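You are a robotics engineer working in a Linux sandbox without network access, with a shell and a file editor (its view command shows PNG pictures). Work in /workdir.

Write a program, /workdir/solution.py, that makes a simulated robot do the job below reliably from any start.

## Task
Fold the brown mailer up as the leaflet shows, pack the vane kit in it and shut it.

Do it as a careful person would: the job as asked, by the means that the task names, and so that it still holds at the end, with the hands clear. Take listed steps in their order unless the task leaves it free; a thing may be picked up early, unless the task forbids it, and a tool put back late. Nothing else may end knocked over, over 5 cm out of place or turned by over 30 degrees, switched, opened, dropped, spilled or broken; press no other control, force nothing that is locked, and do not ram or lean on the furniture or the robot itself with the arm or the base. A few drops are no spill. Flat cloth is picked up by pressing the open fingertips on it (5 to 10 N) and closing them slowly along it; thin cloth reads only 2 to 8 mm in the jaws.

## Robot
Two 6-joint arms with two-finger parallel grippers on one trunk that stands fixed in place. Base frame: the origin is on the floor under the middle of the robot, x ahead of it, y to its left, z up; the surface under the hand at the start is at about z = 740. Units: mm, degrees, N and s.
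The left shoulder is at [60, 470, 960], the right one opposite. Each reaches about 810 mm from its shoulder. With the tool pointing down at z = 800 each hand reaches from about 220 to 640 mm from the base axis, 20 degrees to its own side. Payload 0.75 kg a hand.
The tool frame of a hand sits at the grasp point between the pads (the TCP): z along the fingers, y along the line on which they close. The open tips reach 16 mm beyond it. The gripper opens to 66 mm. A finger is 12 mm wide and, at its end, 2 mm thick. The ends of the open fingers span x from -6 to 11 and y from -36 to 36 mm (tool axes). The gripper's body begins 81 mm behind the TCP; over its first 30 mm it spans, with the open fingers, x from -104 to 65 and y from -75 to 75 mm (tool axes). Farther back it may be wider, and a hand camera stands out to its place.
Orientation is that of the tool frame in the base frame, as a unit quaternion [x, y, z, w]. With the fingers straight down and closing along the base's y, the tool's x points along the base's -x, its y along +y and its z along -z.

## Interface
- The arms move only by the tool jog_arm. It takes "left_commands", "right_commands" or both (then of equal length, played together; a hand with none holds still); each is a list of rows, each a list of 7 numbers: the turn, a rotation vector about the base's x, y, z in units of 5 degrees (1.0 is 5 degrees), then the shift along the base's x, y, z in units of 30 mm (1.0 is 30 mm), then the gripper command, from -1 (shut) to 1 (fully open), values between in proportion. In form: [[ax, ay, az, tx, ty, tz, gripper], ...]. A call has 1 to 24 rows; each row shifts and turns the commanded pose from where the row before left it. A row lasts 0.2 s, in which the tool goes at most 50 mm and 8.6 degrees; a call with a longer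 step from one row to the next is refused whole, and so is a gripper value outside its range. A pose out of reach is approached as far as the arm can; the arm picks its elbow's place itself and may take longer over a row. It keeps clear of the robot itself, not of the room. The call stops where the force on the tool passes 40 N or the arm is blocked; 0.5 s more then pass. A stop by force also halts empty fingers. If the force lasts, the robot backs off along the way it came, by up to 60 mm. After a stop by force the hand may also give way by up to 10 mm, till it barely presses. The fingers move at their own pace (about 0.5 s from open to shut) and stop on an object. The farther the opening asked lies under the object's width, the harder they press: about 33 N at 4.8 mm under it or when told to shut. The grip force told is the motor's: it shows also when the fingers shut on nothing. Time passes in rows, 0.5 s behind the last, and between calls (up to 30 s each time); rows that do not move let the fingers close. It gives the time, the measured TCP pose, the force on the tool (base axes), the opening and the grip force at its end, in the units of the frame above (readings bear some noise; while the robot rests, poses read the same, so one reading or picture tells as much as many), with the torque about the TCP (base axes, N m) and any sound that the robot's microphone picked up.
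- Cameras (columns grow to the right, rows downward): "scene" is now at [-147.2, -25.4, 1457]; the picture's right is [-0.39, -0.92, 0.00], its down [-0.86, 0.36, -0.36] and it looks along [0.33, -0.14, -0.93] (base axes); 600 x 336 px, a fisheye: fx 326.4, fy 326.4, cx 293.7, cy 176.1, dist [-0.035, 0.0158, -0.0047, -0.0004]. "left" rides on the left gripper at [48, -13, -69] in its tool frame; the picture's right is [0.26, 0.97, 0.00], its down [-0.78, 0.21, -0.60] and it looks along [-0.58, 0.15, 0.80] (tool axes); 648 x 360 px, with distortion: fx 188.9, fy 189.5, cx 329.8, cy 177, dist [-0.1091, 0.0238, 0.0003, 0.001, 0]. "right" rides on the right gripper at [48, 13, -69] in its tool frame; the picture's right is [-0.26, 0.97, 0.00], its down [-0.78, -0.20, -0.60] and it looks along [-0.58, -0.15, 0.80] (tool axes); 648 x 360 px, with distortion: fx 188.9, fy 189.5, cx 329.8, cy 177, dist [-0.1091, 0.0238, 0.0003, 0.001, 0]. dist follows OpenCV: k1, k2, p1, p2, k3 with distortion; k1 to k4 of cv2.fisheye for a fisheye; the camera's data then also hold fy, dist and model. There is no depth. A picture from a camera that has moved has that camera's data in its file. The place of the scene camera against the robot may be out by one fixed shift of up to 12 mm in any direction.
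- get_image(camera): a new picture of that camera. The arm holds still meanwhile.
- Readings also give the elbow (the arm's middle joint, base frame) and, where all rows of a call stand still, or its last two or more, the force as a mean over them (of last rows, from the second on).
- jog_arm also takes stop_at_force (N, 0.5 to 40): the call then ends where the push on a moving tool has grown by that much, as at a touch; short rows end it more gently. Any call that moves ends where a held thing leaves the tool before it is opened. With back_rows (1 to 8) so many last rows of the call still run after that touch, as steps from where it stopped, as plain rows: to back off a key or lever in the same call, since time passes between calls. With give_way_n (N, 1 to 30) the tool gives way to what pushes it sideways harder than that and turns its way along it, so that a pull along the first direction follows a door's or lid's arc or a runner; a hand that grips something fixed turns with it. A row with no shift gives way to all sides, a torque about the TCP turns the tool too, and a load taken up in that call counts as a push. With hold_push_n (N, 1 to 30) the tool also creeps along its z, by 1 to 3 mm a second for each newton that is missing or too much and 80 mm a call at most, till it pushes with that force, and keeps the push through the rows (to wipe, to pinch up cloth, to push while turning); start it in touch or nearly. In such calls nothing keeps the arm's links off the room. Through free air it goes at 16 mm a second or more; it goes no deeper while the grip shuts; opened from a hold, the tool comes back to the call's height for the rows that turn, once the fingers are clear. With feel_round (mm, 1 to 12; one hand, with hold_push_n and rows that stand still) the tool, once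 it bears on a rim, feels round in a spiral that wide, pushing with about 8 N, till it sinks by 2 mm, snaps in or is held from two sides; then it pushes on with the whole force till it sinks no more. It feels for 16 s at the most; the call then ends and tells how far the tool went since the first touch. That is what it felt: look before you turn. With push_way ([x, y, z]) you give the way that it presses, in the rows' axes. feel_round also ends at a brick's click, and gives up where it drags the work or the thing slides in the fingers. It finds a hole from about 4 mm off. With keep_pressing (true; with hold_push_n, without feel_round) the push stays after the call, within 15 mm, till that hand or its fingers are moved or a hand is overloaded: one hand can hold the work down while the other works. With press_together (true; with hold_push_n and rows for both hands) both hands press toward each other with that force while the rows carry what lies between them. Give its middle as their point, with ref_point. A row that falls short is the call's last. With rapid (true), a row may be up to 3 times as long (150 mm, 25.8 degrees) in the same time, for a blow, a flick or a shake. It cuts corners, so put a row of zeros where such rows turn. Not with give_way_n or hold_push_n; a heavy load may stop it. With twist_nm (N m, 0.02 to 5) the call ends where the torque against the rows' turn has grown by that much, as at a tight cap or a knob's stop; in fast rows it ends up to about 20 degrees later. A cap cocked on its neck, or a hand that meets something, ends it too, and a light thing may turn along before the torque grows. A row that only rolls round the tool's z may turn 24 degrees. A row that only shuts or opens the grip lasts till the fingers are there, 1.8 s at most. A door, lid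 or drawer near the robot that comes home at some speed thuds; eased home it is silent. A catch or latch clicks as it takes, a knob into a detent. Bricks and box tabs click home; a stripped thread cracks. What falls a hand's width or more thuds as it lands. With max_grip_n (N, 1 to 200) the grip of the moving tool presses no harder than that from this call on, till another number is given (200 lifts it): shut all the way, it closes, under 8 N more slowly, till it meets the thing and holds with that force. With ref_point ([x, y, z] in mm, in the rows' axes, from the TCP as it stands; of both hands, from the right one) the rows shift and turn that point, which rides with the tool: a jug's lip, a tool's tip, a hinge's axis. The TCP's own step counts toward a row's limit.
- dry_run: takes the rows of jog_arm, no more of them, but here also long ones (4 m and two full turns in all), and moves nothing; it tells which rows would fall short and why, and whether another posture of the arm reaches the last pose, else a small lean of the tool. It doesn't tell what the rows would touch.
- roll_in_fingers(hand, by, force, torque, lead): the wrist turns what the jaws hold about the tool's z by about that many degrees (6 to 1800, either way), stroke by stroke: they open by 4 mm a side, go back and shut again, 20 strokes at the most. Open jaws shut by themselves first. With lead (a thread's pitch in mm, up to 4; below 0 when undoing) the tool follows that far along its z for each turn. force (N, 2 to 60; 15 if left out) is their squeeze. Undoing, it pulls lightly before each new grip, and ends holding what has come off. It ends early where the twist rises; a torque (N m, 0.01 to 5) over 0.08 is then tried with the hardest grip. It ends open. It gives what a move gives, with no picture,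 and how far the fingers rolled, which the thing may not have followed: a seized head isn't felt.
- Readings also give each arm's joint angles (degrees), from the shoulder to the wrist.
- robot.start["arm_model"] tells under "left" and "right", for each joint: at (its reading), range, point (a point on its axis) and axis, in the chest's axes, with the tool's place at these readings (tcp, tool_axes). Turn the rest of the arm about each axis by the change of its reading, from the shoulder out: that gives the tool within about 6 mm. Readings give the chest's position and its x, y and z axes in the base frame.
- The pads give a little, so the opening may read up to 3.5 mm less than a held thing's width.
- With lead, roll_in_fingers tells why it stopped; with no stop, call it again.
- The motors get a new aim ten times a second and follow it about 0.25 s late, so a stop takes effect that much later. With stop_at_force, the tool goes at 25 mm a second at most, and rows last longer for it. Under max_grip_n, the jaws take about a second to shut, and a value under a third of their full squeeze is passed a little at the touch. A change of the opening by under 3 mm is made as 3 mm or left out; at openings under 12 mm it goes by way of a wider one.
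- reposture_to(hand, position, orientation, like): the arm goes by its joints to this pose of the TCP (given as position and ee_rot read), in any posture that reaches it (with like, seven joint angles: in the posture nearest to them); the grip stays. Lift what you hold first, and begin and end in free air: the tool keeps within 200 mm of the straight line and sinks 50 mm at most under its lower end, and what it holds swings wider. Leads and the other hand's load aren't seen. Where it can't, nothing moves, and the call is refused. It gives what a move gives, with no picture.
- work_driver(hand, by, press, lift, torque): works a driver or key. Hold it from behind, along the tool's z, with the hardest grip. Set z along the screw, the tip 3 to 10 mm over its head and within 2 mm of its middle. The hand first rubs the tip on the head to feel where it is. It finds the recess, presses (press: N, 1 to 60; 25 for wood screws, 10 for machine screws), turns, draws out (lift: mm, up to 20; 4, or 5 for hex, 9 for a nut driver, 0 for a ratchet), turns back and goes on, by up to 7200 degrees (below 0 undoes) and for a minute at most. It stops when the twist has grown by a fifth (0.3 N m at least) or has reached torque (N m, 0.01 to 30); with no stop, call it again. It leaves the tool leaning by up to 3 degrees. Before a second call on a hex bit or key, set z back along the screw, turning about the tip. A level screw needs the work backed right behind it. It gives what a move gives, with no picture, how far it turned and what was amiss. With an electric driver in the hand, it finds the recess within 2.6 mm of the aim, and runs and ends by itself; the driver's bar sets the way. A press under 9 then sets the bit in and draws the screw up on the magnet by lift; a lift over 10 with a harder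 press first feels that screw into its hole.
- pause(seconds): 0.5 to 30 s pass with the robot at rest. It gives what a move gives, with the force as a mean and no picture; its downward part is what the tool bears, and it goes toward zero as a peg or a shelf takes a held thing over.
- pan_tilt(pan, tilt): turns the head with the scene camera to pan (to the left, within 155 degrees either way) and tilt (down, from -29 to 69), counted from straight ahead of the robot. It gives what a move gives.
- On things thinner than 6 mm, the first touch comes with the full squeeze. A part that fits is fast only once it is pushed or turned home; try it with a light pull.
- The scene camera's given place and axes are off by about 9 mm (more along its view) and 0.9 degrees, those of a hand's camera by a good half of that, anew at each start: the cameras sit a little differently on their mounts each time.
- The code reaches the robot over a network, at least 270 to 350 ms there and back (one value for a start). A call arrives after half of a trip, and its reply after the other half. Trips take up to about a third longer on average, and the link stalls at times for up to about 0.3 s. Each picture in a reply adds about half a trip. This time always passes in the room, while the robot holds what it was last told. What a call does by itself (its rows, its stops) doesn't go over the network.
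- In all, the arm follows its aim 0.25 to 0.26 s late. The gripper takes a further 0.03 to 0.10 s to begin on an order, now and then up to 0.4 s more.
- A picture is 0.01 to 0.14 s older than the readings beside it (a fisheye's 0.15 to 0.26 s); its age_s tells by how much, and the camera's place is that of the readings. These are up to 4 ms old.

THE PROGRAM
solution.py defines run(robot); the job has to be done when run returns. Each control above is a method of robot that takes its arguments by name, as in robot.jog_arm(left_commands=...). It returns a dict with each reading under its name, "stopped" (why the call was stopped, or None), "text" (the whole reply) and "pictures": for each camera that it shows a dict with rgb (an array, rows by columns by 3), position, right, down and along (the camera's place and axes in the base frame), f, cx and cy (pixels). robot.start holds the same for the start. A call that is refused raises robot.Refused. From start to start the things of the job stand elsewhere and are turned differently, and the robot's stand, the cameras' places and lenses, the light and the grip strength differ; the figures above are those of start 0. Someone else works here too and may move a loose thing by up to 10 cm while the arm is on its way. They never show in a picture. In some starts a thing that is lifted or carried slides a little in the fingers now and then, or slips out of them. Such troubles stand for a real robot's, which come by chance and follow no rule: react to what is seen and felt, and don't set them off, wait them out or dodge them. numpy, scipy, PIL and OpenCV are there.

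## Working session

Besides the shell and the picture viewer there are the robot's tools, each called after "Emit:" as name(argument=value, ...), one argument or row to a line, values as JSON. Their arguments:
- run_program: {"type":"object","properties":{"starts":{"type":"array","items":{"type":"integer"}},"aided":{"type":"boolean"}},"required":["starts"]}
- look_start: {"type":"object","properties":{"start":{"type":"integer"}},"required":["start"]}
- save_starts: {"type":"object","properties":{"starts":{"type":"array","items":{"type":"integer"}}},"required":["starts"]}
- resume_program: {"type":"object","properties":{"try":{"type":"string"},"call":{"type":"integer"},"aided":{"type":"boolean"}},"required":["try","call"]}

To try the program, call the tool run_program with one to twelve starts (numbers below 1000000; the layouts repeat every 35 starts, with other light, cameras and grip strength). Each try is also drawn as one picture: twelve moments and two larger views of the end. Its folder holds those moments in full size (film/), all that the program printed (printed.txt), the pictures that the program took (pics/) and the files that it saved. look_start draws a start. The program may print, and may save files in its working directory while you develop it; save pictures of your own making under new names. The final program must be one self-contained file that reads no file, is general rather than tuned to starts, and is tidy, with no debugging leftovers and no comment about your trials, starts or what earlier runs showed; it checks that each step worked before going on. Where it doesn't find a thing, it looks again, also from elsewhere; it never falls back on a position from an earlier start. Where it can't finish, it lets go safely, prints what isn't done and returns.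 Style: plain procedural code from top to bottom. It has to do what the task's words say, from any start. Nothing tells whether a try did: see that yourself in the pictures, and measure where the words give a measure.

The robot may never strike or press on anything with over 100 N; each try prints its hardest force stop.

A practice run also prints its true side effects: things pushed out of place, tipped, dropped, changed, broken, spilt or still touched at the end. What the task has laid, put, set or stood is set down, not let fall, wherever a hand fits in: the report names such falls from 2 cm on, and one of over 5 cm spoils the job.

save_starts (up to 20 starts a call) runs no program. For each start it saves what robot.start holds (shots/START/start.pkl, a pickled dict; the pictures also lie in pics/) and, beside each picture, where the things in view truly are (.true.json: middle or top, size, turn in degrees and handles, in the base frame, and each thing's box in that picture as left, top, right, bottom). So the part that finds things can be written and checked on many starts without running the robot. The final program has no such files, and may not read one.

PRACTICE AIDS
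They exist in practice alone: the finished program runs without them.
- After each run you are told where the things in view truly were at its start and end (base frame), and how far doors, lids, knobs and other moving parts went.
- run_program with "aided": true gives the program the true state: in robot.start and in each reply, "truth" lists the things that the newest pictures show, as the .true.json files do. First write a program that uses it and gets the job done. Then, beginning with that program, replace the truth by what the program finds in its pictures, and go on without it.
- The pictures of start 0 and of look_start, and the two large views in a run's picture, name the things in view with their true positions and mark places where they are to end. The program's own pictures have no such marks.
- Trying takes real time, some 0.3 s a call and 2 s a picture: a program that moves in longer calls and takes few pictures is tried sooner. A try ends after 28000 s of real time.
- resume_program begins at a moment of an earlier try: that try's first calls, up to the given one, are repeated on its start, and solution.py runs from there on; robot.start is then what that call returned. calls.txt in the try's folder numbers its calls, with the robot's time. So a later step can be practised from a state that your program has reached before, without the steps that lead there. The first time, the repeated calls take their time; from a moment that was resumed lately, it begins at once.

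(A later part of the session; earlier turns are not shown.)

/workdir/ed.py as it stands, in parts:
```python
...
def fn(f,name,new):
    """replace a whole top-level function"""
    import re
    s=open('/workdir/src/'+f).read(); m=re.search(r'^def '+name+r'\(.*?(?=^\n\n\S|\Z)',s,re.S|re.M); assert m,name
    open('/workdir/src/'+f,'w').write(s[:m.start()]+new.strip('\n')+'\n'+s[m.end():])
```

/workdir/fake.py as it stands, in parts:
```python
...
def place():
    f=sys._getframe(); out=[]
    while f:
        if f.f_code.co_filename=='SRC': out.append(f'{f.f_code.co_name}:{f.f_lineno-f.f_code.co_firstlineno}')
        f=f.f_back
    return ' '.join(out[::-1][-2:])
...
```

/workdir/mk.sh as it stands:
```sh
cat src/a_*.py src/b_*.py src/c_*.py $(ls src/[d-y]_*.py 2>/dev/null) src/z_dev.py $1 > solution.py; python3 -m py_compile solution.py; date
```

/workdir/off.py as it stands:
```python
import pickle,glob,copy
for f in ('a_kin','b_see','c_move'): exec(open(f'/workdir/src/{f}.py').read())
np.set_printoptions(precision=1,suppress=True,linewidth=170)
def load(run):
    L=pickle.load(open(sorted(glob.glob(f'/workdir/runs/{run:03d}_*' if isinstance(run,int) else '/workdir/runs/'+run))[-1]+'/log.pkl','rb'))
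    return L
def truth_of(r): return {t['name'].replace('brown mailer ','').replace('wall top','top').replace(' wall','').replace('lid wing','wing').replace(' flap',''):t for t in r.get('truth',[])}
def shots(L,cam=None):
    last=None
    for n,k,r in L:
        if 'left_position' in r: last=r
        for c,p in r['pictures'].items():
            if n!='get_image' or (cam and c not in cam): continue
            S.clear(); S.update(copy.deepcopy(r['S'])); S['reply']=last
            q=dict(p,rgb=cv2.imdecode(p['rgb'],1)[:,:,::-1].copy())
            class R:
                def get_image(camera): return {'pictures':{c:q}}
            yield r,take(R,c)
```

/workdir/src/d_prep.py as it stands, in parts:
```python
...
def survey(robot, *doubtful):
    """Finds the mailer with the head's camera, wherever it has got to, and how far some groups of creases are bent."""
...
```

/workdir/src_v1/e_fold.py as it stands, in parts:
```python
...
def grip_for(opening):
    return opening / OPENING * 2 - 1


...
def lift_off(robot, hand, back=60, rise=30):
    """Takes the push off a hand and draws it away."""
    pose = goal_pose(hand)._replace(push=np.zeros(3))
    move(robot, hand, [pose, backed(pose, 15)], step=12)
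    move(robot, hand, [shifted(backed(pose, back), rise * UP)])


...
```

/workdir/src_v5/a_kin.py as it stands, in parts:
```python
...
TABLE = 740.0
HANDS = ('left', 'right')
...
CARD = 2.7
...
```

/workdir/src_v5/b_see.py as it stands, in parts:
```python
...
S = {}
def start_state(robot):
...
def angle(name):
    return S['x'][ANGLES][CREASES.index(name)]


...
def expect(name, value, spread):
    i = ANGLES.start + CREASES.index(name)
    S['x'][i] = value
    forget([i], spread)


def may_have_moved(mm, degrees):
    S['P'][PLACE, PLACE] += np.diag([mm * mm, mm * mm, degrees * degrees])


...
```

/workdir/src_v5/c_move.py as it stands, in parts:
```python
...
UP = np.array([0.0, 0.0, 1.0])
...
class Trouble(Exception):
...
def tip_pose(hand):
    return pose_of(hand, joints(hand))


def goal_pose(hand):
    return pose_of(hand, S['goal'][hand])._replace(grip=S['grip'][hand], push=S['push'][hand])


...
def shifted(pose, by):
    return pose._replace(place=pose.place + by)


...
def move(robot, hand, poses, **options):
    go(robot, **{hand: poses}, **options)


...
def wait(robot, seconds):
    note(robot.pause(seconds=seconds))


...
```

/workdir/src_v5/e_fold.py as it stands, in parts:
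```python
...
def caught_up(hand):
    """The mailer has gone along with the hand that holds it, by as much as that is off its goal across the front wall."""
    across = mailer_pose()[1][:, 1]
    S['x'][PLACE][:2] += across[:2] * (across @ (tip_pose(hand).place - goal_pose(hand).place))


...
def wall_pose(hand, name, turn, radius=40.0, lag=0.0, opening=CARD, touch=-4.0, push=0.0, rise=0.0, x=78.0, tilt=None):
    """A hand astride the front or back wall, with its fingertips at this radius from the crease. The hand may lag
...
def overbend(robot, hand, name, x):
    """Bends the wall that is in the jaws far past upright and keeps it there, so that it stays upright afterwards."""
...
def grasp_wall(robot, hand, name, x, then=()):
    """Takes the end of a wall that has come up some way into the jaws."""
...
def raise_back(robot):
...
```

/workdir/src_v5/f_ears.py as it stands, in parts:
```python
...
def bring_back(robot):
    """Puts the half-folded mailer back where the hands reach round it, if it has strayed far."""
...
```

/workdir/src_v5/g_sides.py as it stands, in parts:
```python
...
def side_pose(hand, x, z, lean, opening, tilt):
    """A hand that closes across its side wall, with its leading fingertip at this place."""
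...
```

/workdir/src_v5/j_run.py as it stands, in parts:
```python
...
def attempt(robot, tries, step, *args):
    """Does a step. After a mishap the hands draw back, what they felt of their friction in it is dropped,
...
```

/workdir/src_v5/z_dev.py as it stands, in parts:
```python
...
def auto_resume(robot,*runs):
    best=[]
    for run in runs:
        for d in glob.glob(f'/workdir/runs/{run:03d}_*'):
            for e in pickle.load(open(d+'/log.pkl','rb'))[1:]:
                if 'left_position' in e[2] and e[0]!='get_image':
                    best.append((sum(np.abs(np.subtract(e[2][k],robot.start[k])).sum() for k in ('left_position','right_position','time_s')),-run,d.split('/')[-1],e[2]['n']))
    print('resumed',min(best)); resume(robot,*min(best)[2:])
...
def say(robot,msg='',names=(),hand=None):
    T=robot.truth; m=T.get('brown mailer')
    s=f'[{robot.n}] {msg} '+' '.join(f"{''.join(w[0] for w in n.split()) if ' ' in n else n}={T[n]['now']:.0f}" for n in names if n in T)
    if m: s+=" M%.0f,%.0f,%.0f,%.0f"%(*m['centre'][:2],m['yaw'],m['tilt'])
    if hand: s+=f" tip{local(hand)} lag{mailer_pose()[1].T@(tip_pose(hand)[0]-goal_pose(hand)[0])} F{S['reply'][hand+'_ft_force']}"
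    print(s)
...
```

```bash
cd /workdir && python3 sm.py 79_73 196 218 B,F,lbe,rbe; cat > t_b73.py <<'E'
def weak(hand, name, radius, x):
    way = []
    for turn in (75, 90, 105, 120, 129, 135, 140):
        lag = max(turn - 122, 0)
        pose = wall_pose(hand, name, turn, radius, lag, CARD + 10 * np.sin(np.radians(lag)), 0, (turn - 50) / 5.5, x=x)
        way.append(pose._replace(grip=-1.0))
    return way
def main(robot):
    global overbending
    auto_resume(robot,79)
    overbending=weak
    survey(robot,['back']); grasp_wall(robot, 'right', 'back', 76); overbend(robot, 'right', 'back', 76); survey(robot,['back'])
    say(robot,'weak',['back'])
    for h in HANDS[::-1]: attempt(robot,2,fold_ears,h)
    attempt(robot,2,roll_side,'left')
E
sh mk.sh t_b73.py
```

```text
== 079_start73
196 grasp_wall:7 look:4 F88 B33 lbe1 rbe1 M381,-4,-90 right est[381.9 -2.1 -89.9] F87 B33 lbe0 rbe0 0.95
197 raise_back:5 grasp_wall:8 F88 B33 lbe1 rbe1 M381,-4,-90 r[76 92 21] lag[0 0 -3] F[3 -5 3] w44.0 
198 grasp_wall:9 settle:11 F88 B33 lbe1 rbe1 M381,-4,-90 r[76 92 21] lag[0 0 -3] F[-2 5 -2] w44.0 
199 grasp_wall:9 settle:11 F88 B33 lbe1 rbe1 M381,-4,-90 r[77 90 19] lag[1 -3 -5] F[-3 7 -2] w44.0 
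200 raise_back:5 grasp_wall:10 F88 B42 lbe1 rbe1 M391,-2,-90 r[76 91 28] lag[0 -1 3] F[0 -1 0] w4.8 
201 raise_back:5 grasp_wall:11 F88 B53 lbe1 rbe1 M381,-3,-92 r[79 74 33] lag[3 0 -9] F[-2 5 -1] w4.5 
202 raise_back:6 overbend:2 F88 B80 lbe1 rbe1 M380,-3,-93 r[79 55 40] lag[3 2 -5] F[-1 6 4] w5.0 
203 raise_back:6 overbend:6 F88 B123 lbe1 rbe-1 M384,-5,-89 r[78 33 34] lag[2 0 -2] F[0 0 14] w2.0 
204 raise_back:6 overbend:9 F88 B137 lbe-2 rbe-2 M384,-5,-89 r[78 26 25] lag[2 7 4] F[-4 6 21] w5.5 
205 overbend:11 bear_down:6 F88 B139 lbe-6 rbe-6 M383,-5,-89 r[78 25 24] lag[2 6 3] F[-3 7 23] w6.2 
206 overbend:12 wait:1 F88 B140 lbe-8 rbe-8 M383,-5,-89 
207 overbend:11 bear_down:6 F88 B141 lbe-10 rbe-10 M383,-5,-89 r[78 24 23] lag[2 5 2] F[-3 5 22] w7.0 
208 overbend:12 wait:1 F88 B144 lbe-15 rbe-15 M383,-6,-89 
209 overbend:12 wait:1 F88 B144 lbe-20 rbe-20 M382,-6,-89 
210 raise_back:6 overbend:17 F88 B92 lbe-8 rbe-5 M386,-3,-91/2 r[77 53 39] lag[1 1 1] F[1 -4 2] w2.5 
211 raise_back:6 overbend:18 F88 B85 lbe-8 rbe-5 M386,-3,-90 r[76 55 40] lag[0 2 1] F[1 -4 2] w28.2 
212 overbend:19 lift_off:3 F88 B85 lbe-8 rbe-5 M386,-3,-90 r[88 53 47] lag[1 0 -1] F[-3 4 -4] w28.2 
213 overbend:19 lift_off:4 F88 B85 lbe-8 rbe-5 M386,-3,-90 r[114 53 90] lag[-1 0 -1] F[-3 4 -2] w28.2 
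214 survey:2 go_home:5 F88 B85 lbe-8 rbe-5 M385,-3,-91 r[116 54 129] lag[2 1 -1] F[0 1 -3] w28.2 
215 go_home:6 travel:10 F88 lbe-8 rbe-5 M385,-3,-91 r[119 -23 350] lag[2 -3 4] F[0 0 -3] w28.2 
216 travel:11 reposture:6 lbe-8 rbe-5 M385,-3,-91 
217 go_home:6 travel:13 lbe-8 rbe-5 M385,-3,-91 r[307 -55 228] lag[-1 -1 -2] F[-1 2 -1] w65.8 
218 raise_back:7 survey:6 lbe-8 rbe-5 M385,-3,-91 scene est[385.2 -2.1 -91. ] F87 B85 lbe-8 rbe-5 0.92 0.92 >fold_ears ('right',)
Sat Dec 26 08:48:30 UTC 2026
```

Emit:
resume_program(
  try="079_start73",
  call=188,
  aided=true,
)

```text
start 73: the program ran to its end; ended at 617 s after 105 calls; force stops 0; side effects: none; picture: runs/081_start73/film.png
truly, at the start (base frame, mm): brown mailer middle [278.0, -43.0, 741.0], turned 29.0 degrees; vane kit middle [269.0, -213.0, 753.0], turned -155.0 degrees; brown mailer inside top [276.0, -40.0, 743.0], turned 29.0 degrees; brown mailer back wall middle [240.0, 26.0, 741.0], turned to -0.0 degrees (shut 90.0, open 0.0); brown mailer right back ear middle [334.0, 77.0, 741.0], turned to 0.0 degrees (shut 90.0, open 0.0); brown mailer right outer wall middle [379.0, 13.0, 741.0], turned to -0.0 degrees (shut 90.0, open 0.0); brown mailer right wall top middle [405.0, 27.0, 741.0], turned to 0.0 degrees (shut 90.0, open 0.0); brown mailer left front ear middle [222.0, -164.0, 741.0], turned to -0.0 degrees (shut 90.0, open 0.0); brown mailer lid middle [202.0, 93.0, 741.0], turned to -0.0 degrees (shut 90.0, open 0.0); brown mailer front wall middle [317.0, -112.0, 741.0], turned to 0.0 degrees (shut 90.0, open 0.0); brown mailer right lid wing middle [285.0, 141.0, 741.0], turned to 0.0 degrees (shut 90.0, open 0.0); brown mailer right front ear middle [410.0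, -59.0, 741.0], turned to -0.0 degrees (shut 90.0, open 0.0); brown mailer right inner wall middle [430.0, 42.0, 741.0], turned to 0.0 degrees (shut 90.0, open 0.0); brown mailer left outer wall middle [178.0, -100.0, 741.0], turned to -0.0 degrees (shut 90.0, open 0.0); brown mailer tuck flap middle [166.0, 157.0, 741.0], turned to -0.0 degrees (shut 90.0, open 0.0)
truly, at the end (base frame, mm): brown mailer middle [382.0, -7.0, 741.0], turned -92.0 degrees; vane kit middle [471.0, -331.0, 753.0], turned -176.0 degrees; brown mailer inside top [386.0, -7.0, 743.0], turned -92.0 degrees; brown mailer right lid wing middle [436.0, -105.0, 846.0], turned to -0.1 degrees (shut 90.0, open 0.0); brown mailer right inner wall middle [377.0, -181.0, 743.0], turned to 0.2 degrees (shut 90.0, open 0.0); brown mailer left lid wing middle [442.0, 87.0, 846.0], turned to 0.4 degrees (shut 90.0, open 0.0); brown mailer right wall top middle [378.0, -152.0, 742.0], turned to 0.5 degrees (shut 90.0, open 0.0); brown mailer left wall top middle [385.0, 78.0, 795.0], turned to 79.8 degrees (shut 90.0, open 0.0); brown mailer right front ear middle [350.0, -91.0, 767.0], turned to 91.4 degrees (shut 90.0, open 0.0); brown mailer right outer wall middle [379.0, -122.0, 742.0], turned to 0.8 degrees (shut 90.0, open 0.0); brown mailer left front ear middle [355.0, 79.0, 767.0], turned to 89.4 degrees (shut 90.0, open 0.0); brown mailer left outer wall middle [385.0, 81.0, 768.0], turned to 89.5 degrees (shut 90.0, open 0.0); brown mailer right back ear middle [410.0, -92.0, 767.0], turned to 91.2 degrees (shut 90.0, open 0.0); brown mailer left inner wall middle [385.0, 74.0, 770.0], turned to 99.3 degrees (shut 90.0, open 0.0); brown mailer left back ear middle [416.0, 77.0, 767.0],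 turned to 89.4 degrees (shut 90.0, open 0.0); brown mailer tuck flap middle [442.0, -9.0, 919.0], turned to 0.4 degrees (shut 90.0, open 0.0)
truly, parts that move: brown mailer back wall turns from 90 (shut) to 0 (open) degrees: -0 at the start, -0.1 to 143.7 on the way, 87.9 at the end; brown mailer right back ear turns from 90 (shut) to 0 (open) degrees: 0 at the start, -16.4 to 172 on the way, 91.2 at the end; brown mailer right outer wall turns from 90 (shut) to 0 (open) degrees: -0 at the start, -0.1 to 9.4 on the way, 0.8 at the end; brown mailer right wall top turns from 90 (shut) to 0 (open) degrees: 0 at the start, -0.3 to 0.5 on the way, 0.5 at the end; brown mailer left front ear turns from 90 (shut) to 0 (open) degrees: -0 at the start, -22.1 to 172 on the way, 89.4 at the end; brown mailer lid turns from 90 (shut) to 0 (open) degrees: -0 at the start, -9.5 to 10.4 on the way, -0.4 at the end; brown mailer front wall turns from 90 (shut) to 0 (open) degrees: 0 at the start, 0 to 146 on the way, 89.3 at the end; brown mailer right lid wing turns from 90 (shut) to 0 (open) degrees: 0 at the start, -8.5 to 5.1 on the way, -0.1 at the end
resumed (np.float64(6.399999999999977), -79, '079_start73', 188)
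[214] weak back=84 M382,-4,-91,0
```

```bash
cd /workdir && python3 - <<'E'
from ed import *
fn('e_fold','raise_back','''def raise_back(robot):
    """Stands the back wall up. If it leaned, its ears would stand too high for the side walls to close over them."""
    survey(robot, ['back'])
    if angle('back') < 83.5:
        bring_back(robot)
        grasp_wall(robot, 'right', 'back', 76)
        overbend(robot, 'right', 'back', 76)
        survey(robot, ['back'])
    if angle('back') < 83.5 - S['mishaps'] / 2:
        raise Trouble('the back wall has sprung back')
''')
E
cat ed.py; tail -15 src/e_fold.py
cat > t_b73.py <<'E'
def weak_back(robot,target):
    hand,name,x='right','back',76
    survey(robot,['back']); bring_back(robot); grasp_wall(robot,hand,name,x)
    move(robot, hand, overbending(hand, name, 44, x)[:2], step=10)
    radius = tip_pose(hand).place[2] - TABLE - CARD / 2
    caught_up(hand)
    move(robot, hand, overbending(hand, name, radius, x)[2:4], step=8)
    radius = np.clip((tip_pose(hand).place[2] - TABLE - CARD / 2) / np.sin(np.radians(120)), 34, radius)
    way = overbending(hand, name, radius, x)
    for turn in range(123,150,2):
        lag = turn - 122
        move(robot,hand,[wall_pose(hand, name, turn, radius, lag, CARD + 10 * np.sin(np.radians(lag)), 0, 13, x=x)._replace(grip=-1.0)],step=6,rest=1,max_grip_n=13)
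        if robot.truth['back']['now']>target: break
    wait(robot,8)
    expect(name, 81, 5)
    for side in HANDS: expect(f'{side} {name} ear', -8, 4)
    move(robot, hand, [p._replace(push=p.push / 3) for p in way[3:1:-1]] + [wall_pose(hand, name, 92, radius, x=x)], step=10)
    move(robot, hand, [wall_pose(hand, name, 90, radius, x=x)._replace(grip=grip_for(28))], rest=1, max_grip_n=200)
    lift_off(robot, hand, 50, 20)
    may_have_moved(6, 3)
    survey(robot,['back'])
def main(robot):
    global pinch_side
    mode=int(round(robot.start['left_position'][0]))%3
    start_state(robot)
    attempt(robot,8,get_ready); attempt(robot,10,raise_front)
    if mode<2: attempt(robot,3,weak_back,(133,136)[mode])
    else: attempt(robot,6,raise_back)
    say(robot,f'mode {mode} est {angle("back"):.1f}',['back'])
    for h in HANDS[::-1]: attempt(robot,3,fold_ears,h)
    real=pinch_side
    def fake(robot,hand):
        if S['mishaps']: return real(robot,hand)
        move(robot, hand, [side_pose(hand, 65, 20, 0, 27, 38)], step=6)
        move(robot, hand, [side_pose(hand, 50, 20, 0, 50, 38)], step=6)
        move(robot, hand, [shifted(goal_pose(hand), 72 * UP)], step=13)
    if mode==2: pinch_side=fake
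    for h in HANDS:
        attempt(robot,3,roll_side,h); attempt(robot,2,seat_tabs,h)
    print('sides ok')
E
sh mk.sh t_b73.py
```

```text
def sub(f,a,b,n=1):
    s=open('/workdir/src/'+f).read(); assert s.count(a)>=1,(f,a); assert n!=1 or s.count(a)==1,(f,a,s.count(a)); open('/workdir/src/'+f,'w').write(s.replace(a,b))
def fn(f,name,new):
    """replace a whole top-level function"""
    import re
    s=open('/workdir/src/'+f).read(); m=re.search(r'^def '+name+r'\(.*?(?=^\n\n\S|\Z)',s,re.S|re.M); assert m,name
    open('/workdir/src/'+f,'w').write(s[:m.start()]+new.strip('\n')+'\n'+s[m.end():])
        carry(robot, 'left', WORK_PLACE)
    look(robot, 'scene')
    overbend(robot, 'left', 'front', 60)


def raise_back(robot):
    upright = 83 - 2 * S['mishaps']
    survey(robot, ['back'])
    if angle('back') < upright:
        bring_back(robot)
        grasp_wall(robot, 'right', 'back', 76)
        overbend(robot, 'right', 'back', 76)
        survey(robot, ['back'])
    if angle('back') < upright:
        raise Trouble('the back wall has sprung back')
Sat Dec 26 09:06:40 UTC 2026Traceback (most recent call last):
  File "<stdin>", line 2, in <module>
  File "/workdir/ed.py", line 6, in fn
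    s=open('/workdir/src/'+f).read(); m=re.search(r'^def '+name+r'\(.*?(?=^\n\n\S|\Z)',s,re.S|re.M); assert m,name
      ~~~~^^^^^^^^^^^^^^^^^^^
FileNotFoundError: [Errno 2] No such file or directory: '/workdir/src/e_fold'
```

```bash
cd /workdir && python3 - <<'E'
from ed import *
fn('e_fold.py','raise_back','''def raise_back(robot):
    """Stands the back wall up, and bends it over anew as long as it leans."""
    survey(robot, ['back'])
    if angle('back') < 83.5:
        bring_back(robot)
        grasp_wall(robot, 'right', 'back', 76)
        overbend(robot, 'right', 'back', 76)
        survey(robot, ['back'])
    if angle('back') < 83.5 - S['mishaps'] / 2:
        raise Trouble('the back wall has sprung back')
''')
E
tail -14 src/e_fold.py; sh mk.sh t_b73.py
```

```text
    look(robot, 'scene')
    overbend(robot, 'left', 'front', 60)


def raise_back(robot):
    """Stands the back wall up, and bends it over anew as long as it leans."""
    survey(robot, ['back'])
    if angle('back') < 83.5:
        bring_back(robot)
        grasp_wall(robot, 'right', 'back', 76)
        overbend(robot, 'right', 'back', 76)
        survey(robot, ['back'])
    if angle('back') < 83.5 - S['mishaps'] / 2:
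        raise Trouble('the back wall has sprung back')
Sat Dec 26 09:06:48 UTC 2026
```

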